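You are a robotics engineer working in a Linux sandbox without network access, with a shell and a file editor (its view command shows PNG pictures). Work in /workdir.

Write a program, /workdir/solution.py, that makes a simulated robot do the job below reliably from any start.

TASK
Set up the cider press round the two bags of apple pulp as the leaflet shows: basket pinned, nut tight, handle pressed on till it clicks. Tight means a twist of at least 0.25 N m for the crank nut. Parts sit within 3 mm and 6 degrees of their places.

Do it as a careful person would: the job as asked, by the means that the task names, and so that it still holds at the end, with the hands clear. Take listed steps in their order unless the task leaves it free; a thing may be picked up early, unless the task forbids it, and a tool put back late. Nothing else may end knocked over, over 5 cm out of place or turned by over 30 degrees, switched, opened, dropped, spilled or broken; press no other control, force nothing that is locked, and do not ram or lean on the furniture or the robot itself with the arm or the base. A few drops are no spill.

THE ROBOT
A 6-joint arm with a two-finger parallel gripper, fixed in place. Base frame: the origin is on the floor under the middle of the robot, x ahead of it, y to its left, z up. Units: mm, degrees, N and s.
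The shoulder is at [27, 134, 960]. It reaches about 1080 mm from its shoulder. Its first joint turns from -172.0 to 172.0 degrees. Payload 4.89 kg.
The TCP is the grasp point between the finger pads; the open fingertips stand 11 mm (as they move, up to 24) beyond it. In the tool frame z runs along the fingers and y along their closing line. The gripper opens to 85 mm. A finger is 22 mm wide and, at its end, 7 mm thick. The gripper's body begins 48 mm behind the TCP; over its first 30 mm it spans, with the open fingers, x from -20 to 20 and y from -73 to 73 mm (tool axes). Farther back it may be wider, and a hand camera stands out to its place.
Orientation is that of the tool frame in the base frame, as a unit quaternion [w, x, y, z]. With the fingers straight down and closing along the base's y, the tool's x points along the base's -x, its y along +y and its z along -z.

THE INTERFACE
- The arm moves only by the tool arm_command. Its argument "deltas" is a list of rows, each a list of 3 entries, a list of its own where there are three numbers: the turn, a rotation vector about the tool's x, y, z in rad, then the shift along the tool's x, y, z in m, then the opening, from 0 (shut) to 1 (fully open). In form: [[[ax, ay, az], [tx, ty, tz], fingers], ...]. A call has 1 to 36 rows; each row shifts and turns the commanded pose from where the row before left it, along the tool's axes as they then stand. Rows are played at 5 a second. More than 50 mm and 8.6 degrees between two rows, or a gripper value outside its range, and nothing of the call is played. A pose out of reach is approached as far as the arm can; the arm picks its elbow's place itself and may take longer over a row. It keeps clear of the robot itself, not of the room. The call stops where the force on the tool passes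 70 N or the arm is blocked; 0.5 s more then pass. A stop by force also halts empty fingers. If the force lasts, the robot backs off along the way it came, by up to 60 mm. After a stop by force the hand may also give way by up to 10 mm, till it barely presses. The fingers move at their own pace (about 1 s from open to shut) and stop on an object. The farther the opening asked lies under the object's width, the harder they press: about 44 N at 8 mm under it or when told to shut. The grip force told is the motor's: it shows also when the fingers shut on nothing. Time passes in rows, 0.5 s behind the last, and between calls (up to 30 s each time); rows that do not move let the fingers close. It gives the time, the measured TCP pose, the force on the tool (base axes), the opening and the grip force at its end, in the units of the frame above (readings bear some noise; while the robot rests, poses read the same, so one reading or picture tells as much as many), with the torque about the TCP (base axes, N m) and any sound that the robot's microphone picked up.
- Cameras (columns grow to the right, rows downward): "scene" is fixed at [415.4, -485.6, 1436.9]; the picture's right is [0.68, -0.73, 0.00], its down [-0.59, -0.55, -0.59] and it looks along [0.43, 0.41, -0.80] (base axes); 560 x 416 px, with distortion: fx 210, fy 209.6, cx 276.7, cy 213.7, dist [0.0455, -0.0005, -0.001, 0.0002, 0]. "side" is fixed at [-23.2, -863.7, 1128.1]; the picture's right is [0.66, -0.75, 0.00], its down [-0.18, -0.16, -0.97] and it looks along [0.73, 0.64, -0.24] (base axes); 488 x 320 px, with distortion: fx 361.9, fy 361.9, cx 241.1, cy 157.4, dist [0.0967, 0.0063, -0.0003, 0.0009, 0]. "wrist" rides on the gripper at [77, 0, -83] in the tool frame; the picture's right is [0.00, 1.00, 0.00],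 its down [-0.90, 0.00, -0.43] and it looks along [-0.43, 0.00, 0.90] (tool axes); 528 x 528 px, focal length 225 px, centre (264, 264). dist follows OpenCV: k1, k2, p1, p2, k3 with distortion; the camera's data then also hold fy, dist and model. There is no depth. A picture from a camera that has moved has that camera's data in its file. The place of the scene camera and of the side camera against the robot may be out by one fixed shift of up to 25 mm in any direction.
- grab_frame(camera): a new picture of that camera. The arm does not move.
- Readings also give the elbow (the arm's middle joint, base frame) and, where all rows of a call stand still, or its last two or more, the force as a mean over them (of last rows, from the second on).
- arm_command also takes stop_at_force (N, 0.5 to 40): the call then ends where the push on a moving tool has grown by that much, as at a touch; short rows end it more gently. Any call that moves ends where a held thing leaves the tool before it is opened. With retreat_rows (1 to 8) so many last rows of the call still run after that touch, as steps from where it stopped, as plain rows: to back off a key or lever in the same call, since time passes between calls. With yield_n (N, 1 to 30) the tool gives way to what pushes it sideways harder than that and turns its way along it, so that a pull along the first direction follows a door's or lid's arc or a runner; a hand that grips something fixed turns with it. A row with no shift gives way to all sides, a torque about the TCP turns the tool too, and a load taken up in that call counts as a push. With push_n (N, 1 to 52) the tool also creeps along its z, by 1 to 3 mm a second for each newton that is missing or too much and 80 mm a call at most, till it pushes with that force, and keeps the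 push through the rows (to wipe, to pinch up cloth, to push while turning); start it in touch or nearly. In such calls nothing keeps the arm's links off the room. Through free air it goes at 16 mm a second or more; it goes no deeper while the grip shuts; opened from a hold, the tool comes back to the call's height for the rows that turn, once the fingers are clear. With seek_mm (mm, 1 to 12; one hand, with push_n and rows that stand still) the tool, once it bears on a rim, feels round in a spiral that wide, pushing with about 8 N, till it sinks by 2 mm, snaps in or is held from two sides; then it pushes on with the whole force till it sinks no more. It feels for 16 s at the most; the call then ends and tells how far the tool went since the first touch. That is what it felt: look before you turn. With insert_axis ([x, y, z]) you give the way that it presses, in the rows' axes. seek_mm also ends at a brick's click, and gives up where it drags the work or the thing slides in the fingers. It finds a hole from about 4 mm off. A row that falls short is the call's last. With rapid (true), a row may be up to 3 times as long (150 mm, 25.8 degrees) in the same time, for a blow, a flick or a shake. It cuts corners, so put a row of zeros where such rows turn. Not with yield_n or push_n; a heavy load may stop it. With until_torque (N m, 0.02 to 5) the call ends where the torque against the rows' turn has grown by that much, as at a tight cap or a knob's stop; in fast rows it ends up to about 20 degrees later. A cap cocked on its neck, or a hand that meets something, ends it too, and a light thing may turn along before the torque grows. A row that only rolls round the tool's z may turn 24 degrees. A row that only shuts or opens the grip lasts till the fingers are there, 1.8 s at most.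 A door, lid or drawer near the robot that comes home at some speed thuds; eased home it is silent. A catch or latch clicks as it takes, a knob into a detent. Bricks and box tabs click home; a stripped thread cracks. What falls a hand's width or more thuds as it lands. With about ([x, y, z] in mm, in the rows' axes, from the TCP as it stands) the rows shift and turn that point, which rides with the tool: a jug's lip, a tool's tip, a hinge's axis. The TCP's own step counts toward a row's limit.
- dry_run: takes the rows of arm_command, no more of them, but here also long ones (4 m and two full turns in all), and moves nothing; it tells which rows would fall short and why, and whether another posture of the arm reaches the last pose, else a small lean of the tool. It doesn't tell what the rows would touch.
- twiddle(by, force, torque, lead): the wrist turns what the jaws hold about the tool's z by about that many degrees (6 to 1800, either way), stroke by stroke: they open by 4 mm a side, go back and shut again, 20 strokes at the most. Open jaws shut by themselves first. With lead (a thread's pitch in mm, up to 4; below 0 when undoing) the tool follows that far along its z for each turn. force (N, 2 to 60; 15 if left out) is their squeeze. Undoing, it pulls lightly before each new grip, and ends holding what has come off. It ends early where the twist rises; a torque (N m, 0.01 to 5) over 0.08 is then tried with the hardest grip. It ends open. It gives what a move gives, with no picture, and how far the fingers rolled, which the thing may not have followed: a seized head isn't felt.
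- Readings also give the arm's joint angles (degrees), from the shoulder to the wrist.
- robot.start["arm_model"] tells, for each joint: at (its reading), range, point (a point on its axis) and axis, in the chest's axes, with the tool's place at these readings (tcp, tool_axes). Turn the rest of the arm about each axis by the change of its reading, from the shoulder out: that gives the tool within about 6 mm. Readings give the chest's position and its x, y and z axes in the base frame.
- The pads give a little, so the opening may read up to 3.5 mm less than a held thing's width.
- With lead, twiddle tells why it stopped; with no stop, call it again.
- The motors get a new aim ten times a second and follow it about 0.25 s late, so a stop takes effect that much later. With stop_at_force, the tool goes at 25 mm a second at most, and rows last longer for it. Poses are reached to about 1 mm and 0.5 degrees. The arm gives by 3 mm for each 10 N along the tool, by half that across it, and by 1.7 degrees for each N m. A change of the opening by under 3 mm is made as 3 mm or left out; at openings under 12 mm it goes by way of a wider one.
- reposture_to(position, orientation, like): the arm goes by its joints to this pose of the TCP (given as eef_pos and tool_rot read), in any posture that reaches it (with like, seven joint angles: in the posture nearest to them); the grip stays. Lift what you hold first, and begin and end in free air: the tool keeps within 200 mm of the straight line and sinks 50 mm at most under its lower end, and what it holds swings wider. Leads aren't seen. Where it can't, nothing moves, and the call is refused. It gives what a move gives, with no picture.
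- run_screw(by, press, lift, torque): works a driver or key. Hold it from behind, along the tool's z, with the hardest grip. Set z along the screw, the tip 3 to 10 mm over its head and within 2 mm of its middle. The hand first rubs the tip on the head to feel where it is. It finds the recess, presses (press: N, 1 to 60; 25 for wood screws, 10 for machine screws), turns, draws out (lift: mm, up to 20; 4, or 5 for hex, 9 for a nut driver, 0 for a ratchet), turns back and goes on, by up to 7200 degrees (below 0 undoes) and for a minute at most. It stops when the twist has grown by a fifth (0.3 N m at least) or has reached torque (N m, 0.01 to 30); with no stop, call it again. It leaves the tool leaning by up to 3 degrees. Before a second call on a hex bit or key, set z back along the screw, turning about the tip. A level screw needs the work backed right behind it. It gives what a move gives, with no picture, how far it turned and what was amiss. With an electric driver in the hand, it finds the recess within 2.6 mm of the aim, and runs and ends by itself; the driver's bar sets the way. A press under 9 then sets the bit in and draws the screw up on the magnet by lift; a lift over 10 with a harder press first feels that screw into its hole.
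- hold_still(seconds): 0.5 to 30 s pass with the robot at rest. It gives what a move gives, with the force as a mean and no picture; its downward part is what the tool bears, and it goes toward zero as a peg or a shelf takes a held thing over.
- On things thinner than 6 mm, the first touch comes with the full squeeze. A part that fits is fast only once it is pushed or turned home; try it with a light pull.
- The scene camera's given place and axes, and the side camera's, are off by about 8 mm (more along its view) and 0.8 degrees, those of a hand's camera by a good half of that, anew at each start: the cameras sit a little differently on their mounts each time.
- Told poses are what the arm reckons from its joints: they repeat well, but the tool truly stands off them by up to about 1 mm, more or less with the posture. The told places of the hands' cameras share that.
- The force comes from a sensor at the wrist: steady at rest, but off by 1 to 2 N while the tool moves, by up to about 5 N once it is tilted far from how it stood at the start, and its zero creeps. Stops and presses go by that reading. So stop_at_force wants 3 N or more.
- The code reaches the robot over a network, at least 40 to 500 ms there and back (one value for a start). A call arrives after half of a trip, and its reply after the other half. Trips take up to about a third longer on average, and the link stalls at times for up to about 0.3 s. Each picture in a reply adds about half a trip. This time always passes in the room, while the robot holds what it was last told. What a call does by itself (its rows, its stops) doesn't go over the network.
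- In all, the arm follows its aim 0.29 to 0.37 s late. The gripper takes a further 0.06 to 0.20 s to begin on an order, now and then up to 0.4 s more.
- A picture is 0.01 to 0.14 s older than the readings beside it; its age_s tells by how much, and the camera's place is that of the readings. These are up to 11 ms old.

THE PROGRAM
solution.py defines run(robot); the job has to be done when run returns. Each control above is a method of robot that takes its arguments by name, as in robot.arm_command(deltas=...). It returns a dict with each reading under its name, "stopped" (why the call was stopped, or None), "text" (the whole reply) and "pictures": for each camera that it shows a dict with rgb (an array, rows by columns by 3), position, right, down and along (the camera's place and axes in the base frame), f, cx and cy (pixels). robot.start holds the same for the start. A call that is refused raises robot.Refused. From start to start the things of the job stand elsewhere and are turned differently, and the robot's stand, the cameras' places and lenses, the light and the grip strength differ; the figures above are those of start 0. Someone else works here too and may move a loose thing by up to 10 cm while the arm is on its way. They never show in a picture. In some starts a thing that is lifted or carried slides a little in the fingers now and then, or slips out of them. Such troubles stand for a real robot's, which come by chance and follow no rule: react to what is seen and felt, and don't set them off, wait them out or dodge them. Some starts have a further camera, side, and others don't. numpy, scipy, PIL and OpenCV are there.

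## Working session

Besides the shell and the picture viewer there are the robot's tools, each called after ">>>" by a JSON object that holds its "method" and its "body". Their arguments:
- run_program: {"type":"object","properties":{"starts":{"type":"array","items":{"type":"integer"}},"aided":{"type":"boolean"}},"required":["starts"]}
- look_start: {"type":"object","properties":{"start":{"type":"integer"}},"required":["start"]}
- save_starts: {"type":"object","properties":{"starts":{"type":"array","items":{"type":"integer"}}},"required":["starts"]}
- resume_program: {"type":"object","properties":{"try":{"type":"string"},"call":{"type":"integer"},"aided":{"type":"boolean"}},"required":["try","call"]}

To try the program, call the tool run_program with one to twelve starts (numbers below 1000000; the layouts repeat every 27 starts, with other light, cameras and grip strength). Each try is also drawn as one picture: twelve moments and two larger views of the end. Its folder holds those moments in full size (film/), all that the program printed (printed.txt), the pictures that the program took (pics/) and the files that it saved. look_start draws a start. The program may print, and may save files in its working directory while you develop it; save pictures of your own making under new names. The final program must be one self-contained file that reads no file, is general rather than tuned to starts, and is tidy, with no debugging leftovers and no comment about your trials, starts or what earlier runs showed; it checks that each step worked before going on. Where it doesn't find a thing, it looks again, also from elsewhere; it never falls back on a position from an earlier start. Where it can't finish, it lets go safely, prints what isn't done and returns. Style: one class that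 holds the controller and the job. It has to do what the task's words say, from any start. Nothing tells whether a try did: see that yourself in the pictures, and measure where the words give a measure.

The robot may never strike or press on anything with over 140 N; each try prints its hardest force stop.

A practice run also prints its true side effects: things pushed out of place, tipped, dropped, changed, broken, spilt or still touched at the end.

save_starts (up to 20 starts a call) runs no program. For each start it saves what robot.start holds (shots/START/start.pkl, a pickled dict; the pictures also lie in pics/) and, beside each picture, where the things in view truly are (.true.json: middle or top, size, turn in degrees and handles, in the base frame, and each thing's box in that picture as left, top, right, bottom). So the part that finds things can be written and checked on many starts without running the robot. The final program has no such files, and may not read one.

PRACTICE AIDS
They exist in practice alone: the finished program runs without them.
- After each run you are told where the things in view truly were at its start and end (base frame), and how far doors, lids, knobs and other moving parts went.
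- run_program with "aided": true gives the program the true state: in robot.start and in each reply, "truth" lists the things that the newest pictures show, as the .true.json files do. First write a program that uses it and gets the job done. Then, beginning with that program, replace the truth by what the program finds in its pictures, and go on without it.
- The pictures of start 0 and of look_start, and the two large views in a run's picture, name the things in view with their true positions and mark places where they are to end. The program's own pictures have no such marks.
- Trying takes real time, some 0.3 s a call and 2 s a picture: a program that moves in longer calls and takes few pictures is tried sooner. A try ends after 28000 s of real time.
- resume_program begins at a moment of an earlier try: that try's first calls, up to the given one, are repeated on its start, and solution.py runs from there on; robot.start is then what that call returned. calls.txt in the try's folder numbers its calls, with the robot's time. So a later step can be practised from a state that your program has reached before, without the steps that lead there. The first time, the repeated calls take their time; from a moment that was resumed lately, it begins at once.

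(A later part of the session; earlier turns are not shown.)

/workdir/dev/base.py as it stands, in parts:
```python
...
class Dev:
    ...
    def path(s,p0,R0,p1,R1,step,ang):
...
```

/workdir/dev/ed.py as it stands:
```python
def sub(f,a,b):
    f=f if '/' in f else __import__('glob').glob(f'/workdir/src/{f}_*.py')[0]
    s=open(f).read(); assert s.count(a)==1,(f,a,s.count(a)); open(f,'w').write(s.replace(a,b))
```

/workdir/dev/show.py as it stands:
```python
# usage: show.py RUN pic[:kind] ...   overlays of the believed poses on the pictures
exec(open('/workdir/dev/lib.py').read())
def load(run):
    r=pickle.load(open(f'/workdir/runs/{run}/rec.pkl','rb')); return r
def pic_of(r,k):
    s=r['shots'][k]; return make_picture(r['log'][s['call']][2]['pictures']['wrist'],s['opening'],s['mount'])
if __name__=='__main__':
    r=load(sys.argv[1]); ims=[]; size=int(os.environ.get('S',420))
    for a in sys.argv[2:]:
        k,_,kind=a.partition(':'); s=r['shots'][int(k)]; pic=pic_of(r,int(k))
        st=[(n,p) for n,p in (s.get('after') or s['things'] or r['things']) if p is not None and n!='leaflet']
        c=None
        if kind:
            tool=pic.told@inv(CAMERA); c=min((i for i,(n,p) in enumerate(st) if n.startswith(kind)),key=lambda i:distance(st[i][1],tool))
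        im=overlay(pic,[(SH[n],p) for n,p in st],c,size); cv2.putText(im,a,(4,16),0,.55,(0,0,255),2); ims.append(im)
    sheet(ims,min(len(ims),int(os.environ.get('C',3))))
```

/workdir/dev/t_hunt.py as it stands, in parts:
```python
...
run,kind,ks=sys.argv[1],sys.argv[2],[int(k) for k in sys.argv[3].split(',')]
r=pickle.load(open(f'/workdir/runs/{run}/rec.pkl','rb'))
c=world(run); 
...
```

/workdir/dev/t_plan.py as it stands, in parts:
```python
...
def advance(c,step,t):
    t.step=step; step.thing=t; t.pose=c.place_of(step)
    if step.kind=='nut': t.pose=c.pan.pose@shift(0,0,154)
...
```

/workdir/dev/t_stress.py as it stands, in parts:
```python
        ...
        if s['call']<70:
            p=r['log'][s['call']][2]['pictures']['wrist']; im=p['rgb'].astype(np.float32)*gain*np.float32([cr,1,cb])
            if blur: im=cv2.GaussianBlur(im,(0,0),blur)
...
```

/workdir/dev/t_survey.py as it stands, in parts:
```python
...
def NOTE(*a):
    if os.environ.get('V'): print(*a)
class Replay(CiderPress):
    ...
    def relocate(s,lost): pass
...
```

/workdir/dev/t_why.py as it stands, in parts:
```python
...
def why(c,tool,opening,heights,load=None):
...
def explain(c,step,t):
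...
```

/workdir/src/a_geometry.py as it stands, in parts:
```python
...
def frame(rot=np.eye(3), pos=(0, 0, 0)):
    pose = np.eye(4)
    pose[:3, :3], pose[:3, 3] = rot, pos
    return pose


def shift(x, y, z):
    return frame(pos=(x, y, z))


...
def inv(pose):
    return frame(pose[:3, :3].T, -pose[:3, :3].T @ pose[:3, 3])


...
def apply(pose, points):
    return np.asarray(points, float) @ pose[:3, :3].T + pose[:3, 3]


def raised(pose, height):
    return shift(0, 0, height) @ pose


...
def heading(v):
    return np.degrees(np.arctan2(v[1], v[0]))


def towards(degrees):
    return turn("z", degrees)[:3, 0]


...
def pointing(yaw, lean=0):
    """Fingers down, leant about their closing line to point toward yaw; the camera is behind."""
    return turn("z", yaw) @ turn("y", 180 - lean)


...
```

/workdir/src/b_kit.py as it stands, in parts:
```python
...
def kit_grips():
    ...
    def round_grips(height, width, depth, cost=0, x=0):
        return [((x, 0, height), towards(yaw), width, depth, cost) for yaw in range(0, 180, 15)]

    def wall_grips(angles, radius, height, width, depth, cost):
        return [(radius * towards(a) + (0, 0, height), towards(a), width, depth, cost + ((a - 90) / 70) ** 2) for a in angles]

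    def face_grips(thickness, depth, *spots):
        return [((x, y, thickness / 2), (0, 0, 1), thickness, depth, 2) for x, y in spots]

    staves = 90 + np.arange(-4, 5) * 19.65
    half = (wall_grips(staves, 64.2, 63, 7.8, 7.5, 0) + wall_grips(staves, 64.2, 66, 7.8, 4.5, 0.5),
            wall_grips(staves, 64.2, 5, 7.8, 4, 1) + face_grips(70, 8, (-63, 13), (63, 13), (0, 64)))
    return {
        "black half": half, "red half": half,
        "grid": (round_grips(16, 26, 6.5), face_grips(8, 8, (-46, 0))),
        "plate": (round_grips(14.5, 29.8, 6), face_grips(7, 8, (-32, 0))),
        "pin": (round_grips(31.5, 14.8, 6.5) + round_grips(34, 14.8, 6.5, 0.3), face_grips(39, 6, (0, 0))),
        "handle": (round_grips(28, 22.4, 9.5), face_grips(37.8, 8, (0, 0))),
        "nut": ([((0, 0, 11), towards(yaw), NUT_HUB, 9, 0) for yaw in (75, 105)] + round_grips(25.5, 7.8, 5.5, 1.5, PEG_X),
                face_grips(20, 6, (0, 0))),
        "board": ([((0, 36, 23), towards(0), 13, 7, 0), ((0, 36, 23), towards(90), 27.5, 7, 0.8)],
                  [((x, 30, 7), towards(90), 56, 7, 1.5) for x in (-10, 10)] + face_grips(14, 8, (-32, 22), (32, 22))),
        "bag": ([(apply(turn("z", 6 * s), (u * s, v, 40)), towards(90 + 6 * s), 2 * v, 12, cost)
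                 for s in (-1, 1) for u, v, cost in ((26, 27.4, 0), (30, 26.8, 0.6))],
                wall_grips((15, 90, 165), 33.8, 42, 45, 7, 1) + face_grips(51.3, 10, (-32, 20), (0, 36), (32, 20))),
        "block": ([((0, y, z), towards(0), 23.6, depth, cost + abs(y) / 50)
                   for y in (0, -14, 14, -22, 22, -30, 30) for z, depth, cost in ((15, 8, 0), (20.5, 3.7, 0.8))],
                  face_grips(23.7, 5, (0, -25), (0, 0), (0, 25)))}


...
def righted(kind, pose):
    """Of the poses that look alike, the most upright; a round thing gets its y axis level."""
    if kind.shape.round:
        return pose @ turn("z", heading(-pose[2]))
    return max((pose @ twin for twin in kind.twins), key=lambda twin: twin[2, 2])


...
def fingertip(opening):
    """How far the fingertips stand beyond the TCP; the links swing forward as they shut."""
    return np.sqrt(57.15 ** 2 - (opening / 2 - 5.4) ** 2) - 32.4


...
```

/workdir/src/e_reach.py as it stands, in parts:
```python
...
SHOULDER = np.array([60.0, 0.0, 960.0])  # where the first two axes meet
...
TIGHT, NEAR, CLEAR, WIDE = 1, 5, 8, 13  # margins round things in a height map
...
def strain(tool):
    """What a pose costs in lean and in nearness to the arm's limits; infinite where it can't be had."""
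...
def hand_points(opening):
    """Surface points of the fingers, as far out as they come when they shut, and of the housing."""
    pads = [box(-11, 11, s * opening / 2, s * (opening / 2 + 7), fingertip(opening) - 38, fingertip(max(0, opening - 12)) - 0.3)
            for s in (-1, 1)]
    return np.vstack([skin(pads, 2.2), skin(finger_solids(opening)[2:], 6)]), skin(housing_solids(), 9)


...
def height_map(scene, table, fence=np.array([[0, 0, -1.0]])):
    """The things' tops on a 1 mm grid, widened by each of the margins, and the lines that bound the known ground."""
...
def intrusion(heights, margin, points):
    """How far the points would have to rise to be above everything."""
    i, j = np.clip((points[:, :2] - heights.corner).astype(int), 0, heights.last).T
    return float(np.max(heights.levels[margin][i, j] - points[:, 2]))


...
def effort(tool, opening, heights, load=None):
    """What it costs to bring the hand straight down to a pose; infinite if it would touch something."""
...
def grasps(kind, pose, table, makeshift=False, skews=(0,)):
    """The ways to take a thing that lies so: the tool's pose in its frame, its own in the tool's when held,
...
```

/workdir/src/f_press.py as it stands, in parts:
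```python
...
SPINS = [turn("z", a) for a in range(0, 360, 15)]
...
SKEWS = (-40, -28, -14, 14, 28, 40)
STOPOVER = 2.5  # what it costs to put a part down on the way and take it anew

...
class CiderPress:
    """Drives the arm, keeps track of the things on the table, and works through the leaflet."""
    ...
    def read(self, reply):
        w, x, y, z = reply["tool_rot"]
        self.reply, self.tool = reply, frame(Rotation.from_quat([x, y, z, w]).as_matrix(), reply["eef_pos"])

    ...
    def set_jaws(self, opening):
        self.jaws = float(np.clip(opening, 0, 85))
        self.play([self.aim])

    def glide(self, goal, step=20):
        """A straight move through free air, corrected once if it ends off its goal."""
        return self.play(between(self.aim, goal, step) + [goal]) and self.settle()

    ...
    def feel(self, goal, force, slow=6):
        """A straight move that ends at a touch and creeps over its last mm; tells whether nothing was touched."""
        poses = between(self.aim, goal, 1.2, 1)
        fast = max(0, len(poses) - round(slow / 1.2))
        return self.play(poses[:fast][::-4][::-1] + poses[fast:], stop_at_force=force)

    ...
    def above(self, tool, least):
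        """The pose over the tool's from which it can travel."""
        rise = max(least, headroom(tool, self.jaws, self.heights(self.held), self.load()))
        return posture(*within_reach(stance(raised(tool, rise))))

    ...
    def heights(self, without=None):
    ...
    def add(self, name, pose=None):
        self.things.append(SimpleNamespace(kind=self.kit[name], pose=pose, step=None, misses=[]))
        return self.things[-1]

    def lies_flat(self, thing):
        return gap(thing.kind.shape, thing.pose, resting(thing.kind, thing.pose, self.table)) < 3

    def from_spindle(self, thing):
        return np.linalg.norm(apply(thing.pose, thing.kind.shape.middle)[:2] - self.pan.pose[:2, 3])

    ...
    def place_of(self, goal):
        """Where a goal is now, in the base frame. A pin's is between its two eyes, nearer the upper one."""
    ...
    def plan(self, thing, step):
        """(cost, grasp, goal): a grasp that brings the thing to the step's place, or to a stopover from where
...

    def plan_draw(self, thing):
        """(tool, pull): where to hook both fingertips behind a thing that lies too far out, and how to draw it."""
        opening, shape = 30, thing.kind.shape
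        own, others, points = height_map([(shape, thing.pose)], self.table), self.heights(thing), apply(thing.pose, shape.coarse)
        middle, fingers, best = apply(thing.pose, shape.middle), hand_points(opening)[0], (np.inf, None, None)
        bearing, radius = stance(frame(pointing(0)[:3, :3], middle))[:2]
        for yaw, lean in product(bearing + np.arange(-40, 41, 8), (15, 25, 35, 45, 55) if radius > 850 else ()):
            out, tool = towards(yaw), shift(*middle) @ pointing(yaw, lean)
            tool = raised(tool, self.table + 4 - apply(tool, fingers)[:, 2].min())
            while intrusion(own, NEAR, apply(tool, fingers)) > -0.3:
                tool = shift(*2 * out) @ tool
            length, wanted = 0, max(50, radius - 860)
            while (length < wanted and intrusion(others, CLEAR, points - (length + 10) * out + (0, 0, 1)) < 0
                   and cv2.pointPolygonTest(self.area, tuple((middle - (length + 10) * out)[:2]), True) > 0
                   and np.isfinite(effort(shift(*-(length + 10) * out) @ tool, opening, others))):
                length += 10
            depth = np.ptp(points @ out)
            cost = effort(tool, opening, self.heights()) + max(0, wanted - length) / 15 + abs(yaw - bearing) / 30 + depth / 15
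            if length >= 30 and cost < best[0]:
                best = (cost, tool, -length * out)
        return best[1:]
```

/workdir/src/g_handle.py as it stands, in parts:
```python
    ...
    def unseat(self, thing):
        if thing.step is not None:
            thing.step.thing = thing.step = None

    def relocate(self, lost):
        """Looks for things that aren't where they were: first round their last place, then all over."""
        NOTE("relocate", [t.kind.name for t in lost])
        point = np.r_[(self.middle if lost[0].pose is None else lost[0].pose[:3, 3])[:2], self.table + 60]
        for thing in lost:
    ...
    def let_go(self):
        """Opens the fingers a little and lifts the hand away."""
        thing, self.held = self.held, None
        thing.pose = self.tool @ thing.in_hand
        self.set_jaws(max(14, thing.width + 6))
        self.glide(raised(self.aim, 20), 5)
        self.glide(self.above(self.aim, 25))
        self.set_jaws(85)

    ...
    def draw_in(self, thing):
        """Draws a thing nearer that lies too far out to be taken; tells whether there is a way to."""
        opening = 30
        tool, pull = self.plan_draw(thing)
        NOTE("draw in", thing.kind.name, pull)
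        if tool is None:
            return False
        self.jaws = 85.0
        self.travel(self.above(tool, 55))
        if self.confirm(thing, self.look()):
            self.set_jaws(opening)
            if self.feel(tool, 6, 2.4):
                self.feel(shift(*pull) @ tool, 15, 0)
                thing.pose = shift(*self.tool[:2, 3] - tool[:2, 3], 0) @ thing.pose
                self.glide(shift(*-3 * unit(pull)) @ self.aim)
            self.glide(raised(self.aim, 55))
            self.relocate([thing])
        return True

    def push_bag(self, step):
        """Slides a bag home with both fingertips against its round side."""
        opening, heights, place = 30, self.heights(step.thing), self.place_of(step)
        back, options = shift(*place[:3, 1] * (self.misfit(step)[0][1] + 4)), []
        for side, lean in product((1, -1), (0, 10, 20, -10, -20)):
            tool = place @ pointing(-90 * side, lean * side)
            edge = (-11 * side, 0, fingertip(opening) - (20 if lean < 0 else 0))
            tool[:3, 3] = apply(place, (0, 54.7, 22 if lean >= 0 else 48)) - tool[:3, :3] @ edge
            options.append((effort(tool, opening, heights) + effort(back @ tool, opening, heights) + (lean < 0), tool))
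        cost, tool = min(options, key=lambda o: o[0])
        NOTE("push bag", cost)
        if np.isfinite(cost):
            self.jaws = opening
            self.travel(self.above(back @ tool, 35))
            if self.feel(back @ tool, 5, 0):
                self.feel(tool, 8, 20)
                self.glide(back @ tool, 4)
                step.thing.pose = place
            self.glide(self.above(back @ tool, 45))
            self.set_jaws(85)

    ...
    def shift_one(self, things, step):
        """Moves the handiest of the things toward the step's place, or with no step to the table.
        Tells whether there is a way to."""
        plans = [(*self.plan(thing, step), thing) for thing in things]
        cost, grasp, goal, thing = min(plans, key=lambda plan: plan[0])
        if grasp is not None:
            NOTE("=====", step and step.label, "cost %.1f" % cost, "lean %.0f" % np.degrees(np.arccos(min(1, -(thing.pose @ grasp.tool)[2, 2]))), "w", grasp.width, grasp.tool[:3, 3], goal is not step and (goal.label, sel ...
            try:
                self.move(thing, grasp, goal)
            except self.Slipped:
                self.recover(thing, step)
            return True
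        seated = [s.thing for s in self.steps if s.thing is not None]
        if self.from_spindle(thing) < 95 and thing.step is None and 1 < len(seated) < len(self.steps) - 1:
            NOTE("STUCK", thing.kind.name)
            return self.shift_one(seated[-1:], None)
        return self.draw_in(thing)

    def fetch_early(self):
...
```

```bash
cd /workdir; export OMP_NUM_THREADS=1; python3 dev/show.py 021_start82 31:bag 32 33 35 36 37 2>&1 | tail -3; cat > tmp/t.py <<'EOF'
import sys; sys.argv=['x']
exec(open('/workdir/dev/t_why.py').read())
r=pickle.load(open('runs/021_start82/rec.pkl','rb')); c=CiderPress(SimpleNamespace(start=r['log'][0][2])); c.table=r['table']; c.area=r['area']
for k,P in r['things']:
    x=c.add(k,P)
    if k=='pan': c.pan=x
t=max([t for t in c.things if t.kind.name=='bag'],key=c.from_spindle); print(t.pose)
step=c.steps[2]; explain(c,step,t)
H=c.heights(t)
for g in grasps(t.kind,t.pose,c.table,True):
    T=t.pose@g.tool
    if np.isfinite(effort(T,g.opening,H)): print(g.width,g.opening,g.tool[:3,3],T[:3,2],T[:3,1],'%.1f'%g.cost)
print(c.plan(t,step)[0])
EOF
python3 tmp/t.py | head -70
```

```text
[[ -1.     0.04  -0.09 740.85]
 [ -0.1   -0.39   0.92 225.95]
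 [  0.     0.92   0.39 733.15]
 [  0.     0.     0.     1.  ]]
front bag at [740.85 225.95 733.15] rel pan [259.53 -88.1   -1.73] r 717 26
   -54 {'stretch-': 1}
   -37 {'fingers-': 1, 'roll-': 1}
   -34 {'fingers-': 1, 'roll-': 1}
   -30 {'fingers-': 1, 'roll-': 1}
   -27 {'fingers-': 1, 'roll-': 1}
   -25 {'fingers-': 1, 'roll-': 1}
   -24 {'fingers-': 1, 'roll-': 1}
   24 {'fingers-': 1, 'roll-': 1}
   25 {'fingers-': 1, 'roll-': 1}
   27 {'fingers-': 2}
   30 {'fingers-': 2}
   34 {'fingers-': 2}
   37 {'fingers-': 2}
   54 {'stretch-': 1}
spots [[[  1.   0.   0. 428.]
  [  0.   1.   0. 587.]
  [  0.   0.   1. 735.]
  [  0.   0.   0.   1.]]

 [[  1.   0.   0. 440.]
  [  0.   1.   0. 491.]
  [  0.   0.   1. 735.]
  [  0.   0.   0.   1.]]

 [[  1.   0.   0. 812.]
  [  0.   1.   0. 371.]
  [  0.   0.   1. 735.]
  [  0.   0.   0.   1.]]

 [[  1.   0.   0. 392.]
  [  0.   1.   0. 647.]
  [  0.   0.   1. 735.]
  [  0.   0.   0.   1.]]

 [[  1.   0.   0. 836.]
  [  0.   1.   0. 311.]
  [  0.   0.   1. 735.]
  [  0.   0.   0.   1.]]

 [[  1.   0.   0. 488.]
  [  0.   1.   0. 599.]
  [  0.   0.   1. 735.]
  [  0.   0.   0.   1.]]

 [[  1.   0.   0. 356.]
  [  0.   1.   0. 707.]
  [  0.   0.   1. 735.]
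  [  0.   0.   0.   1.]]

 [[  1.   0.   0. 788.]
  [  0.   1.   0. 431.]
  [  0.   0.   1. 735.]
  [  0.   0.   0.   1.]]]
inf
```

View /workdir/tmp/s1.png

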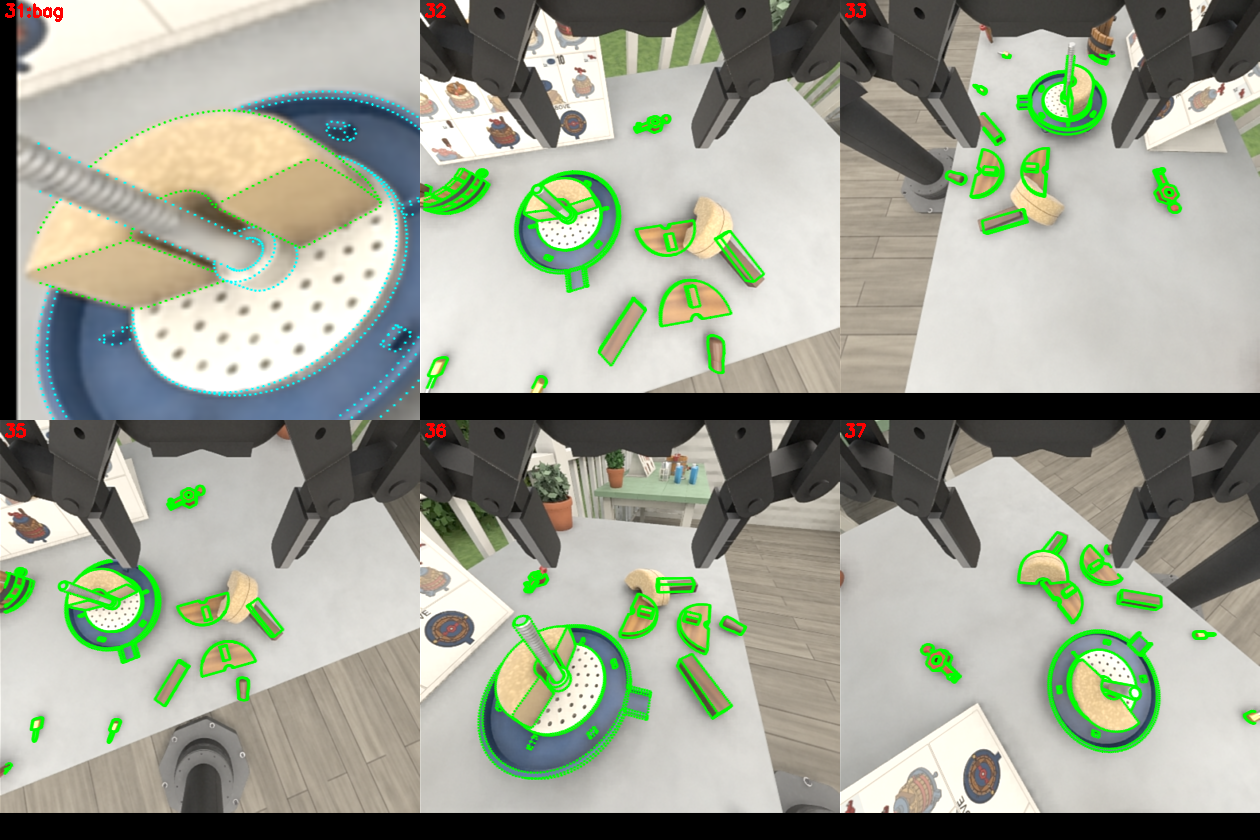

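```bash
cd /workdir; export OMP_NUM_THREADS=1; cat > dev/t_drop.py <<'EOF'
# Monte-Carlo of resting poses after a drop; is there a plan?
import sys; args=sys.argv[1:]; sys.argv=['x']
exec(open('/workdir/dev/t_why.py').read())
RUNS=[d[14:] for d in sorted(glob.glob('/workdir/runs/019*')+glob.glob('/workdir/runs/02[01]*'))]
def small(run):
    f=f'/workdir/tmp/w_{run}.pkl'
    if not os.path.exists(f):
        r=pickle.load(open(f'/workdir/runs/{run}/rec.pkl','rb')); pickle.dump((r['survey'],r['table'],r['area'],{k:v for k,v in r['log'][0][2].items() if k!='pictures'}),open(f,'wb'))
    st,table,area,start=pickle.load(open(f,'rb')); c=CiderPress(SimpleNamespace(start=start)); c.table,c.area=table,area
    for k,P in st: c.add(k,P)
    c.pan=c.things[0]; return c
def settle(c,t,xy,rng):
    H=c.heights(t); S=t.kind.shape; com=S.medium.mean(0); pts=np.vstack([S.coarse,S.vertices])-com
    R=(Rotation.from_rotvec(rng.normal(size=3)*.45)*Rotation.from_euler('z',rng.random()*6.3)).as_matrix() if rng.random()<.5 else Rotation.from_quat(rng.normal(size=4)).as_matrix()
    def h(R,xy): return intrusion(H,TIGHT,pts@R.T+np.r_[xy,0])
    z=h(R,xy); x0=xy
    for i in range(900):
        s=rng.random()*(1 if i<700 else .15); R2=Rotation.from_rotvec(rng.normal(size=3)*.1*s).as_matrix()@R; x2=xy+rng.normal(size=2)*3*s
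        z2=h(R2,x2)
        if z2+.35*np.linalg.norm(x2-xy)<z: R,xy,z=R2,x2,z2
    P=frame(R,np.r_[xy,z])@shift(*-com); return righted(t.kind,P)
def case(seed):
    rng=np.random.default_rng(seed); run=RUNS[rng.integers(len(RUNS))]; c=small(run); k=int(rng.integers(14))
    for step in c.steps[:k]:
        ts=[t for t in c.things if t.kind.name==step.kind and t.step is None]; advance(c,step,ts[rng.integers(len(ts))])
    step=c.steps[k]; ts=[t for t in c.things if t.kind.name==step.kind and t.step is None]; t=ts[rng.integers(len(ts))]
    u=rng.random()*.9; xy=t.pose[:2,3]*(1-u)+c.place_of(step)[:2,3]*u+rng.normal(size=2)*25
    t.pose=settle(c,t,xy,rng); return run,c,step,t
if args:
  for seed in (range(int(args[0]),int(args[1])) if len(args)==2 else map(int,args[0].split(','))):
    run,c,step,t=case(seed); t0=time.time()
    if t.pose[2,3]>c.table+140 and step.kind!='handle': continue
    cost,g,goal=c.plan(t,step); res='FAIL' if g is None else 'direct' if goal is step else 'stand' if goal.base else 'tip' if goal.label else 'stop'
    if g is None and hasattr(c,'plan_help'): res=c.plan_help(t)
    print(seed,run[-2:],step.kind.replace(' ','_'),res,'flat' if c.lies_flat(t) else 'awry','r%.0f'%c.from_spindle(t),'z%.0f'%(apply(t.pose,t.kind.shape.middle)[2]-c.table),t.pose[2,:3].round(2),'%.0fs'%(time.time()-t0),flush=True)
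EOF
python3 -c "
import sys; sys.argv=['x']; exec(open('/workdir/dev/t_drop.py').read())
for r in RUNS: small(r)"; timeout 550 python3 dev/t_drop.py 0 150 > tmp/a.txt 2>&1 & timeout 550 python3 dev/t_drop.py 150 300 > tmp/b.txt 2>&1; wait; cat tmp/a.txt tmp/b.txt | awk '{n[$4" "$5]++} END{for(k in n) print k,n[k]}' | sort; cat tmp/a.txt tmp/b.txt | grep FAIL | sort -k3,3
```

```text
FAIL awry 18
FAIL flat 2
direct awry 29
direct flat 78
stop awry 10
stop flat 8
tip awry 17
162 91 bag FAIL awry r72 z100 [-0.9   0.36  0.25] 0s
219 63 block FAIL awry r90 z62 [ 0.28 -0.23  0.93] 0s
40 93 block FAIL awry r203 z17 [ 0.7  -0.    0.71] 0s
43 91 block FAIL flat r109 z12 [0. 0. 1.] 6s
56 80 block FAIL flat r112 z12 [-0. -0.  1.] 4s
190 78 board FAIL awry r173 z25 [ 0.04 -0.89 -0.46] 0s
45 84 board FAIL awry r44 z114 [ 0.1   0.48 -0.87] 0s
62 87 board FAIL awry r151 z16 [-0.    0.61 -0.79] 0s
63 89 board FAIL awry r115 z31 [-0.    0.96  0.29] 0s
184 80 grid FAIL awry r87 z59 [-0.18 -0.   -0.98] 0s
239 82 grid FAIL awry r223 z11 [-0.  0. -1.] 0s
153 68 handle FAIL awry r62 z127 [-0.58 -0.    0.81] 1s
191 63 handle FAIL awry r84 z67 [-0.12  0.    0.99] 1s
151 76 pin FAIL awry r79 z45 [-0.91 -0.    0.4 ] 1s
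238 68 pin FAIL awry r44 z103 [-1.  0.  0.] 0s
33 83 pin FAIL awry r78 z46 [-0.9   0.    0.44] 1s
38 71 pin FAIL awry r94 z51 [-0.69  0.    0.72] 1s
181 68 plate FAIL awry r244 z10 [-0. -0. -1.] 0s
28 68 plate FAIL awry r492 z10 [-0.  0. -1.] 0s
72 85 plate FAIL awry r421 z10 [-0.  0. -1.] 1s
```

```bash
cd /workdir; export OMP_NUM_THREADS=1; cp -r src tmp/src_021; python3 - <<'EOF'
exec(open('dev/ed.py').read())
s=open('src/f_press.py').read(); i=s.index('    def plan_draw(self, thing):')
s=s[:i]+'''    def draw_ways(self, thing):
        """(cost, heading, length) of the ways along which a thing can be drawn, nearer or into the open."""
        shape, others = thing.kind.shape, self.heights(thing)
        points, middle = apply(thing.pose, shape.coarse) + (0, 0, 1), apply(thing.pose, shape.middle)
        bearing, radius = heading(middle - SHOULDER), np.linalg.norm((middle - SHOULDER)[:2])
        wanted, slack = max(50, radius - 860), max(0, intrusion(others, TIGHT, points)) + 2
        for aside in range(-168, 181, 12):
            out, brushes = towards(bearing + aside), []
            for length in np.arange(10, wanted + 10, 10):
                there = (middle - length * out)[:2]
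                if (intrusion(others, TIGHT, points - length * out) > slack or cv2.pointPolygonTest(self.area, tuple(there), True) < 0
                        or np.linalg.norm(there - SHOULDER[:2]) > max(850, radius + 5)):
                    break
                brushes.append(intrusion(others, CLEAR, points - length * out) > 0)
                cost = max(0, wanted - length) / 15 + 3 * np.mean(brushes) + np.ptp(points @ out) / 15
                if length >= 30:
                    yield cost + abs(aside) / (30 if radius > 850 else 150), bearing + aside, length

    def plan_draw(self, thing):
        """(tool, pull): where to set both fingertips behind a thing that can't be taken, and how to draw it."""
        shape, others, fingers = thing.kind.shape, self.heights(thing), hand_points(SPREAD)[0]
        own, best = height_map([(shape, thing.pose)], self.table), (np.inf, None, None)
        low, high = np.quantile(apply(thing.pose, shape.vertices)[:, 2], (0, 1))
        for base, yaw, length in sorted(self.draw_ways(thing)):
            out = towards(yaw)
            for level, lean, spin in product(np.arange(low + 4, high - 6, 12), range(-25, 56, 20), SPINS[::12]):
                cost, tool = base + (level - low) / 20 + (lean < 0), shift(*apply(thing.pose, shape.middle)) @ pointing(yaw, lean) @ spin
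                tool = raised(tool, level - apply(tool, fingers)[:, 2].min())
                if cost + strain(tool) < best[0]:
                    while intrusion(own, NEAR, apply(tool, fingers)) > -0.3:
                        tool = shift(*2 * out) @ tool
                    cost += effort(tool, SPREAD, self.heights())
                    way = (shift(*-run * out) @ tool for run in np.arange(10, length + 1, 10))
                    if cost < best[0] and all(np.isfinite(effort(pose, SPREAD, others)) for pose in way):
                        best = (cost, tool, -length * out)
        return best[1:]
'''
open('src/f_press.py','w').write(s)
sub('f','''STOPOVER = 2.5''','''SPREAD = 30  # the opening for pushing or drawing a thing with both fingertips
STOPOVER = 2.5''')
sub('g','''        """Draws a thing nearer that lies too far out to be taken; tells whether there is a way to."""
        opening = 30
''','''        """Draws a thing that can't be taken nearer or into the open; tells whether there is a way to."""
''')
sub('g','''            self.set_jaws(opening)
            if self.feel(tool, 6, 2.4):''','''            self.set_jaws(SPREAD)
            if self.feel(tool, 6, 2.4):''')
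sub('g','''            self.glide(raised(self.aim, 55))
            self.relocate([thing])
''','''            self.glide(self.above(self.aim, 55))
            self.relocate([thing])
''')
sub('g','''        opening, heights, place = 30, self.heights(step.thing), self.place_of(step)''','''        heights, place = self.heights(step.thing), self.place_of(step)''')
sub('g','fingertip(opening) - (20 if','fingertip(SPREAD) - (20 if')
sub('g','effort(tool, opening, heights) + effort(back @ tool, opening, heights)','effort(tool, SPREAD, heights) + effort(back @ tool, SPREAD, heights)')
sub('g','''            self.jaws = opening
''','''            self.jaws = SPREAD
''')
sub('g','''        seated = [s.thing for s in self.steps if s.thing is not None]
        if self.from_spindle(thing) < 95 and thing.step is None and 1 < len(seated) < len(self.steps) - 1:
            NOTE("STUCK", thing.kind.name)
            return self.shift_one(seated[-1:], None)
        return self.draw_in(thing)
''','''        if thing.step is not None:
            return False
        seated = [s.thing for s in self.steps if s.thing is not None]
        hemmed_in = self.from_spindle(thing) < 95 and 1 < len(seated) < len(self.steps) - 1
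        NOTE("STUCK", thing.kind.name, hemmed_in)
        return hemmed_in and self.shift_one(seated[-1:], None) or self.draw_in(thing)
''')
sub('b','face_grips(14, 8, (-32, 22), (32, 22))','face_grips(14, 8, (-32, 22), (32, 22), (-22, 42), (22, 42))')
sub('b','''wall_grips((15, 90, 165), 33.8, 42, 45, 7, 1) + face_grips(51.3, 10, (-32, 20), (0, 36), (32, 20))),''','''wall_grips((15, 90, 165), 33.8, 42, 45, 7, 1) + face_grips(51.3, 10, (-32, 20), (0, 36), (32, 20))
                + face_grips(51.3, 6, (-44, 14), (-32, 34), (0, 47), (32, 34), (44, 14))),''')
EOF
cat >> tmp/t.py <<'EOF'
t0=time.time(); print(c.plan(t,step)); print(c.plan_draw(t),time.time()-t0)
EOF
python3 tmp/t.py | tail -22; sed -i 's/if g is None and hasattr.*/if g is None:\n        T,pull=c.plan_draw(t); res+="" if T is None else "_draw(%.0f,lean%d,z%.0f)"%(np.linalg.norm(pull),lean(T),T[2,3]-c.table)/' dev/t_drop.py; python3 dev/t_drop.py 162,219,40,43,56,190,45,62,63,184,239,153,191,151,238,33,38,181
```

```text
       [-0.  , -1.  , -0.  , 29.22],
       [ 0.  ,  0.  , -1.  , 51.3 ],
       [ 0.  ,  0.  ,  0.  ,  1.  ]])), (30.0, array([[  0.87,   0.5 ,   0.  , -14.61],
       [  0.5 ,  -0.87,   0.  ,  25.31],
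       [  0.  ,   0.  ,  -1.  ,  51.3 ],
       [  0.  ,   0.  ,   0.  ,   1.  ]])), (30.0, array([[  0.5 ,   0.87,   0.  , -25.31],
       [  0.87,  -0.5 ,   0.  ,  14.61],
       [  0.  ,   0.  ,  -1.  ,  51.3 ],
       [  0.  ,   0.  ,   0.  ,   1.  ]])), (30.0, array([[  0.  ,   1.  ,   0.  , -29.22],
       [  1.  ,  -0.  ,   0.  ,   0.  ],
       [  0.  ,   0.  ,  -1.  ,  51.3 ],
       [  0.  ,   0.  ,   0.  ,   1.  ]])), (30.0, array([[ -0.5 ,   0.87,  -0.  , -25.31],
       [  0.87,   0.5 ,   0.  , -14.61],
       [  0.  ,   0.  ,  -1.  ,  51.3 ],
       [  0.  ,   0.  ,   0.  ,   1.  ]])), (30.0, array([[ -0.87,   0.5 ,  -0.  , -14.61],
       [  0.5 ,   0.87,   0.  , -25.31],
       [  0.  ,   0.  ,  -1.  ,  51.3 ],
       [  0.  ,   0.  ,   0.  ,   1.  ]]))], mouth=0, early=12, base=None, kind=None, label='tipped', thing=None))
(array([[ -0.96,  -0.13,  -0.26, 672.28],
       [ -0.12,   0.99,  -0.03, 229.38],
       [  0.26,   0.  ,  -0.97, 777.  ],
       [  0.  ,   0.  ,   0.  ,   1.  ]]), array([49.59,  6.35, -0.  ])) 2.6832797527313232
162 91 bag tip awry r72 z100 [-0.9   0.36  0.25] 15s
219 63 block FAIL awry r90 z62 [ 0.28 -0.23  0.93] 1s
40 93 block FAIL_draw(50,lean15,z30) awry r203 z17 [ 0.7  -0.    0.71] 0s
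43 91 block FAIL flat r109 z12 [0. 0. 1.] 7s
56 80 block FAIL flat r112 z12 [-0. -0.  1.] 7s
190 78 board FAIL_draw(50,lean-15,z30) awry r173 z25 [ 0.04 -0.89 -0.46] 1s
45 84 board FAIL awry r44 z114 [ 0.1   0.48 -0.87] 0s
62 87 board FAIL_draw(50,lean-5,z53) awry r151 z16 [-0.    0.61 -0.79] 1s
63 89 board FAIL awry r115 z31 [-0.    0.96  0.29] 8s
184 80 grid FAIL_draw(50,lean15,z76) awry r87 z59 [-0.18 -0.   -0.98] 1s
239 82 grid FAIL_draw(50,lean15,z42) awry r223 z11 [-0.  0. -1.] 1s
153 68 handle FAIL awry r62 z127 [-0.58 -0.    0.81] 4s
191 63 handle FAIL awry r84 z67 [-0.12  0.    0.99] 4s
151 76 pin FAIL awry r79 z45 [-0.91 -0.    0.4 ] 2s
238 68 pin FAIL awry r44 z103 [-1.  0.  0.] 1s
33 83 pin FAIL awry r78 z46 [-0.9   0.    0.44] 1s
38 71 pin FAIL awry r94 z51 [-0.69  0.    0.72] 4s
181 68 plate FAIL_draw(50,lean15,z30) awry r244 z10 [-0. -0. -1.] 1s
```

```bash
cd /workdir; export OMP_NUM_THREADS=1; grep -l "'tipped'" runs/*/log.txt; cat > tmp/t.py <<'EOF'
import sys; sys.argv=['x']
exec(open('/workdir/dev/t_drop.py').read())
for seed in (43,56,63):
    run,c,step,t=case(seed); P=inv(c.pan.pose)@t.pose; print(seed,step.label,apply(P,t.kind.shape.middle),heading(P[:,0]),'pan r',np.linalg.norm(c.pan.pose[:2,3]-SHOULDER[:2]), heading(c.pan.pose[:,1])-heading(c.pan.pose[:3,3]-SHOULDER))
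    W=sorted(c.draw_ways(t)); print([(round(a,1),round(b-heading(c.pan.pose[:,1])),l) for a,b,l in W[:12]])
    own=height_map([(t.kind.shape,t.pose)],c.table); F=hand_points(30)[0]; C=Counter()
    for base,yaw,length in W:
      for lean_,spin in product(range(-25,56,20),SPINS[::12]):
        tool=shift(*apply(t.pose,t.kind.shape.middle))@pointing(yaw,lean_)@spin; tool=raised(tool,c.table+4-apply(tool,F)[:,2].min())
        while intrusion(own,NEAR,apply(tool,F))>-.3: tool=shift(*2*towards(yaw))@tool
        C[why(c,tool,30,c.heights())]+=1
    print(C)
EOF
python3 tmp/t.py
```

```text
43 left block [105.87  25.03  11.81] -171.09079223732095 pan r 673.0851565077666 12.241957395291884
[(np.float64(2.5), 100, np.int64(50)), (np.float64(3.1), 100, np.int64(40)), (np.float64(3.3), 88, np.int64(50)), (np.float64(3.7), 112, np.int64(50)), (np.float64(3.8), 100, np.int64(30)), (np.float64(4.0), 88, np.int64(40)), (np.float64(4.3), 76, np.int64(50)), (np.float64(4.3), 112, np.int64(40)), (np.float64(4.7), 88, np.int64(30)), (np.float64(4.7), 124, np.int64(50)), (np.float64(4.9), 76, np.int64(40)), (np.float64(5.0), 112, np.int64(30))]
Counter({'fingers': 423, 'roll': 27})
56 right block [81.13 76.87 11.85] -141.1442105745081 pan r 742.4582635487594 3.8829544130234424
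[(np.float64(4.4), 123, np.int64(30)), (np.float64(4.7), 111, np.int64(40)), (np.float64(4.9), 99, np.int64(50)), (np.float64(5.3), 111, np.int64(30)), (np.float64(5.5), 99, np.int64(40)), (np.float64(5.5), 87, np.int64(50)), (np.float64(6.0), 75, np.int64(50)), (np.float64(6.2), 99, np.int64(30)), (np.float64(6.2), 87, np.int64(40)), (np.float64(6.2), 63, np.int64(50)), (np.float64(6.6), 75, np.int64(40)), (np.float64(6.8), 51, np.int64(50))]
Counter({'fingers': 200, 'stretch': 20})
63 back board [-71.63 -90.39  31.07] -42.54577043329775 pan r 763.9386811232964 15.624960686719016
[(np.float64(2.9), -36, np.int64(50)), (np.float64(2.9), -48, np.int64(50)), (np.float64(3.5), -36, np.int64(40)), (np.float64(3.6), -48, np.int64(40)), (np.float64(3.8), -24, np.int64(50)), (np.float64(3.8), -60, np.int64(50)), (np.float64(4.2), -36, np.int64(30)), (np.float64(4.2), -48, np.int64(30)), (np.float64(4.4), -24, np.int64(40)), (np.float64(4.5), -60, np.int64(40)), (np.float64(4.9), -12, np.int64(50)), (np.float64(5.1), -24, np.int64(30))]
Counter({'fingers': 423, 'roll': 27})
```

```bash
cd /workdir; export OMP_NUM_THREADS=1; python3 - <<'EOF'
exec(open('dev/ed.py').read())
s=open('src/f_press.py').read(); i=s.index('    def plan_draw(self, thing):')
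s=s[:i]+'''    def plan_draw(self, thing):
        """(tool, opening, pull): where to set the fingertips behind a thing that can't be taken, and how to draw it."""
        shape, others = thing.kind.shape, self.heights(thing)
        own, best = height_map([(shape, thing.pose)], self.table), (np.inf, None, None, None)
        middle, (low, high) = apply(thing.pose, shape.middle), np.quantile(apply(thing.pose, shape.vertices)[:, 2], (0, 1))
        stances = list(product(np.arange(low + 4, high - 6, 12), range(-25, 56, 20), SPINS[::12], (SPREAD, 0)))
        for (cost, yaw, length), (level, lean, spin, opening) in product(sorted(self.draw_ways(thing)), stances):
            out, fingers, tool = towards(yaw), hand_points(opening)[0], shift(*middle) @ pointing(yaw, lean) @ spin
            tool = raised(tool, level - apply(tool, fingers)[:, 2].min())
            cost += (level - low) / 20 + (lean < 0) + 2 * (opening == 0)
            if cost + strain(tool) < best[0]:
                while intrusion(own, NEAR, apply(tool, fingers)) > -0.3:
                    tool = shift(*2 * out) @ tool
                cost += effort(tool, opening, self.heights())
                way = (shift(*-run * out) @ tool for run in np.arange(10, length + 1, 10))
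                if cost < best[0] and all(np.isfinite(effort(pose, opening, others)) for pose in way):
                    best = (cost, tool, opening, -length * out)
        return best[1:]
'''
open('src/f_press.py','w').write(s)
sub('g','''        tool, pull = self.plan_draw(thing)
''','''        tool, opening, pull = self.plan_draw(thing)
''')
sub('g','''            self.set_jaws(SPREAD)
            if self.feel(tool, 6, 2.4):''','''            self.set_jaws(opening)
            if self.feel(tool, 6, 2.4):''')
sub('g','''        """Opens the fingers a little and lifts the hand away."""''','''        """Opens the fingers a little and takes the hand away; backward first if one finger is under the thing."""''')
sub('g','''        self.glide(raised(self.aim, 20), 5)
''','''        self.glide(self.aim @ shift(0, 0, -30) if abs(self.aim[2, 1]) > 0.3 else raised(self.aim, 20), 5)
''')
EOF
sed -i 's/T,pull=c.plan_draw(t); res+="" if T is None else "_draw(%.0f,lean%d,z%.0f)"%(np.linalg.norm(pull),/T,op,pull=c.plan_draw(t); res+="" if T is None else "_draw(o%d,%.0f,lean%d,z%.0f)"%(op,np.linalg.norm(pull),/' dev/t_drop.py; python3 dev/t_drop.py 219,40,43,56,190,45,62,63,153,191,151,238,33,38; grep -n "draw" dev/t_mc.py | head
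```

```text
219 63 block FAIL awry r90 z62 [ 0.28 -0.23  0.93] 1s
40 93 block FAIL_draw(o30,50,lean15,z30) awry r203 z17 [ 0.7  -0.    0.71] 1s
43 91 block FAIL flat r109 z12 [0. 0. 1.] 11s
56 80 block FAIL flat r112 z12 [-0. -0.  1.] 8s
190 78 board FAIL_draw(o30,50,lean-15,z30) awry r173 z25 [ 0.04 -0.89 -0.46] 1s
45 84 board FAIL awry r44 z114 [ 0.1   0.48 -0.87] 0s
62 87 board FAIL_draw(o30,50,lean-5,z53) awry r151 z16 [-0.    0.61 -0.79] 1s
63 89 board FAIL_draw(o0,50,lean-15,z66) awry r115 z31 [-0.    0.96  0.29] 16s
153 68 handle FAIL_draw(o0,30,lean25,z137) awry r62 z127 [-0.58 -0.    0.81] 7s
191 63 handle FAIL awry r84 z67 [-0.12  0.    0.99] 8s
151 76 pin FAIL awry r79 z45 [-0.91 -0.    0.4 ] 4s
238 68 pin FAIL awry r44 z103 [-1.  0.  0.] 1s
33 83 pin FAIL awry r78 z46 [-0.9   0.    0.44] 1s
38 71 pin FAIL awry r94 z51 [-0.69  0.    0.72] 6s
14:        tool,pull=c.plan_draw(x)
15:        if tool is not None: x.pose=shift(*pull)@x.pose; c.early+=' earlydraw'
27:        tool,pull=c.plan_draw(t)
29:        t.pose=shift(*pull)@t.pose; line+=' draw%.0f'%np.linalg.norm(pull)
```

```bash
cd /workdir; export OMP_NUM_THREADS=1; python3 - <<'EOF'
exec(open('dev/ed.py').read())
s=open('src/f_press.py').read(); i=s.index('    def plan_draw(self, thing):')
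s=s[:i]+'''    def plan_draw(self, thing):
        """(tool, pull): where to set the fingertips behind a thing that can't be taken, and how to draw it."""
        shape, others, fingers = thing.kind.shape, self.heights(thing), hand_points(SPREAD)[0]
        own, best = height_map([(shape, thing.pose)], self.table), (np.inf, None, None)
        middle, (low, high) = apply(thing.pose, shape.middle), np.quantile(apply(thing.pose, shape.vertices)[:, 2], (0, 1))
        stances = list(product(np.arange(low + 4, high - 6, 12), range(-25, 56, 20), SPINS[::6]))
        for (cost, yaw, length), (level, lean, spin) in product(sorted(self.draw_ways(thing)), stances):
            out, tool = towards(yaw), shift(*middle) @ pointing(yaw, lean) @ spin
            tool = raised(tool, level - apply(tool, fingers)[:, 2].min())
            cost += (level - low) / 20 + (lean < 0) + 2 * abs(spin[0, 1])
            if cost + strain(tool) < best[0]:
                while intrusion(own, NEAR, apply(tool, fingers)) > -0.3:
                    tool = shift(*2 * out) @ tool
                cost += effort(tool, SPREAD, self.heights())
                way = (shift(*-run * out) @ tool for run in np.arange(10, length + 1, 10))
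                if cost < best[0] and all(np.isfinite(effort(pose, SPREAD, others)) for pose in way):
                    best = (cost, tool, -length * out)
        return best[1:]
'''
open('src/f_press.py','w').write(s)
sub('g','''        tool, opening, pull = self.plan_draw(thing)
''','''        tool, pull = self.plan_draw(thing)
''')
sub('g','''            self.set_jaws(opening)
            if self.feel(tool, 6, 2.4):''','''            self.set_jaws(SPREAD)
            if self.feel(tool, 6, 2.4):''')
EOF
sed -i 's/T,op,pull=c.plan_draw(t); res+="" if T is None else "_draw(o%d,%.0f,lean%d,z%.0f)"%(op,/T,pull=c.plan_draw(t); res+="" if T is None else "_draw(s%.1f,%.0f,lean%d,z%.0f)"%(abs(T[:3,1]@unit(pull)),/' dev/t_drop.py; python3 dev/t_drop.py 219,40,43,56,190,45,62,63,153,191,151,238,33,38; cat dev/t_mc.py
```

```text
219 63 block FAIL awry r90 z62 [ 0.28 -0.23  0.93] 1s
40 93 block FAIL_draw(s0.0,50,lean15,z30) awry r203 z17 [ 0.7  -0.    0.71] 0s
43 91 block FAIL_draw(s0.9,50,lean25,z35) flat r109 z12 [0. 0. 1.] 11s
56 80 block FAIL_draw(s1.0,50,lean5,z42) flat r112 z12 [-0. -0.  1.] 6s
190 78 board FAIL_draw(s0.0,50,lean-15,z30) awry r173 z25 [ 0.04 -0.89 -0.46] 1s
45 84 board FAIL awry r44 z114 [ 0.1   0.48 -0.87] 0s
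62 87 board FAIL_draw(s0.0,50,lean-5,z53) awry r151 z16 [-0.    0.61 -0.79] 1s
63 89 board FAIL_draw(s1.0,50,lean15,z57) awry r115 z31 [-0.    0.96  0.29] 11s
153 68 handle FAIL awry r62 z127 [-0.58 -0.    0.81] 5s
191 63 handle FAIL_draw(s1.0,50,lean15,z104) awry r84 z67 [-0.12  0.    0.99] 6s
151 76 pin FAIL awry r79 z45 [-0.91 -0.    0.4 ] 2s
238 68 pin FAIL awry r44 z103 [-1.  0.  0.] 1s
33 83 pin FAIL awry r78 z46 [-0.9   0.    0.44] 0s
38 71 pin FAIL_draw(s0.8,50,lean35,z85) awry r94 z51 [-0.69  0.    0.72] 3s
# how often parts in hard places can't be fetched; usage: t_mc.py OUT first step [cases.pkl]
import sys; args=sys.argv[1:]; sys.argv=['x']
exec(open('/workdir/dev/t_plan.py').read())
def build(s,j,mid,yaw):
    c=world(str(s)); t=c.things[j]
    t.pose=shift(*mid,735)@turn('z',yaw)@t.kind.rests[0]
    if overlaps(t.kind.shape,t.pose,c.scene(t)) or intrusion(c.heights(t),CLEAR,apply(t.pose,t.kind.shape.coarse)+(0,0,1))>0: return None
    if apply(inv(c.things[-1].pose)@t.pose,t.kind.shape.vertices)[:,0].max()>-12 and abs((inv(c.things[-1].pose)@t.pose)[1,3])<260: return None
    c.area=cv2.convexHull(np.vstack([apply(p,S.vertices)[:,:2] for S,p in c.scene()]).astype(np.float32))
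    c.early=''
    def shift_one(things,step):
        x=things[0]; cost,g,goal=c.plan(x,None)
        if g is not None: x.pose=resting(x.kind,c.place_of(goal),735); c.early+=' early'; return True
        tool,pull=c.plan_draw(x)
        if tool is not None: x.pose=shift(*pull)@x.pose; c.early+=' earlydraw'
    c.shift_one=shift_one; keep=c.things; fs=c.from_spindle; c.from_spindle=lambda x:fs(x) if x is t else 999; c.fetch_early(); c.from_spindle=fs
    last=[x for x in c.steps if x.kind==t.kind.name][-1]
    for step in c.steps:
        if step is last: break
        advance(c,step,[x for x in c.things if x.kind.name==step.kind and x.step is None and x is not t][0])
    return c,t,last
def attempt(c,t,step):
    line=c.early
    for k in range(4):
        l,_=trace(c,step,[t]); line+=l
        if 'FAIL' not in l: return True,line
        tool,pull=c.plan_draw(t)
        if tool is None: return False,line
        t.pose=shift(*pull)@t.pose; line+=' draw%.0f'%np.linalg.norm(pull)
    return False,line
def all_cases():
    rng=np.random.default_rng(0); out=[]
    for s in range(27):
        c=world(str(s))
        for j,t in enumerate(c.things):
            if t.kind.grips:
                m=apply(t.pose,t.kind.shape.middle); r=np.linalg.norm(m[:2]-SHOULDER[:2]); p=apply(inv(c.pan.pose),m)
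                behind=p[1]>100 and abs(p[0])<200
                for _ in range(8 if behind else 3 if r>880 else 0): out.append((s,j,m[:2]+rng.normal(size=2)*30,rng.uniform(0,360)))
    return out
if args:
    cases=pickle.load(open(args[3],'rb')) if len(args)>3 else all_cases(); res=[]
    for case in cases[int(args[1])::int(args[2])]:
        w=build(*case)
        if w is None: continue
        c,t,step=w; p=apply(inv(c.pan.pose),np.r_[case[2],735]); r=np.linalg.norm(case[2]-SHOULDER[:2]); t0=time.time()
        ok,line=attempt(c,t,step); res.append((case,ok,line))
        print('ok  ' if ok else 'BAD ','L%d'%case[0],t.kind.name,'r %.0f rel(%.0f,%.0f) yaw %.0f'%(r,p[0],p[1],wrapped(case[3]-heading(case[2]-SHOULDER[:2]))),line,'%.0fs'%(time.time()-t0),flush=True)
    pickle.dump(res,open(args[0],'wb'))
```

```bash
cd /workdir; export OMP_NUM_THREADS=1; python3 - <<'EOF'
exec(open('dev/ed.py').read())
sub('b','round_grips(34, 14.8, 6.5, 0.3), face_grips(39, 6, (0, 0))),','round_grips(34, 14.8, 6.5, 0.3),\n                round_grips(33, 14.8, 3, 1.5) + face_grips(39, 6, (0, 0))),')
sub('b','(round_grips(28, 22.4, 9.5), face_grips(37.8, 8, (0, 0))),','(round_grips(28, 22.4, 9.5), round_grips(29, 22.4, 4, 1.5) + face_grips(37.8, 8, (0, 0))),')
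EOF
python3 dev/t_drop.py 153,191,151,238,33,38; cat > tmp/t.py <<'EOF'
import sys; sys.argv=['x']
exec(open('/workdir/dev/t_drop.py').read())
for seed in (238,151,33):
    run,c,step,t=case(seed); print(inv(c.pan.pose)@t.pose); H=c.heights(t)
    print(Counter(why(c,t.pose@g.tool,g.opening,H) for g in grasps(t.kind,t.pose,c.table,True)))
EOF
python3 tmp/t.py
```

```text
153 68 handle FAIL awry r62 z127 [-0.58 -0.    0.81] 5s
191 63 handle direct awry r84 z67 [-0.12  0.    0.99] 1s
151 76 pin FAIL awry r79 z45 [-0.91 -0.    0.4 ] 2s
238 68 pin FAIL awry r44 z103 [-1.  0.  0.] 1s
33 83 pin FAIL awry r78 z46 [-0.9   0.    0.44] 1s
38 71 pin FAIL_draw(s0.8,50,lean35,z85) awry r94 z51 [-0.69  0.    0.72] 3s
[[ -0.    -0.99  -0.15 -41.56]
 [  0.    -0.15   0.99 -18.28]
 [ -1.     0.     0.   102.64]
 [  0.     0.     0.     1.  ]]
Counter({'fingers': 1228, 'stretch': 282, 'roll': 90})
[[  0.09   0.98   0.2  -77.72]
 [ -0.39   0.22  -0.89  -9.89]
 [ -0.91  -0.     0.4   37.1 ]
 [  0.     0.     0.     1.  ]]
Counter({'fingers': 1898, 'roll': 66, 'lean': 30})
[[-0.21 -0.87 -0.44 64.92]
 [ 0.38 -0.48  0.79 39.12]
 [-0.9   0.    0.44 37.08]
 [ 0.    0.    0.    1.  ]]
Counter({'fingers': 1596, 'stretch': 312, 'roll': 70, 'lean': 32})
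```

```bash
cd /workdir; export OMP_NUM_THREADS=1; ls -t tmp/*.pkl | grep -v "w_\|world" | head; grep "snap" runs/021_start82/log.txt; python3 - <<'EOF'
import pickle,glob,os
fs=sorted([f for f in glob.glob('/workdir/tmp/*.pkl') if 'w_' not in f and 'world' not in f],key=os.path.getmtime)
for f in fs[-8:]:
    try:
        r=pickle.load(open(f,'rb')); print(f,len(r),sum('draw' in x[2] for x in r),sum(not x[1] for x in r))
    except Exception as e: print(f,'?')
EOF
```

```text
tmp/mc1.pkl
tmp/mc0.pkl
tmp/bad.pkl
tmp/rg1.pkl
tmp/rg2.pkl
tmp/ih2.pkl
tmp/ih1.pkl
tmp/found31.pkl
tmp/found27.pkl
tmp/m9.pkl
 32  93.8 snap 0
 50 140.6 snap 1
 73 184.4 snap 2
100 235.2 snap 3
/workdir/tmp/found31.pkl ?
/workdir/tmp/ih1.pkl ?
/workdir/tmp/ih2.pkl ?
/workdir/tmp/rg2.pkl ?
/workdir/tmp/rg1.pkl ?
/workdir/tmp/bad.pkl 7 0 0
/workdir/tmp/mc0.pkl 131 0 1
/workdir/tmp/mc1.pkl 125 1 0
```

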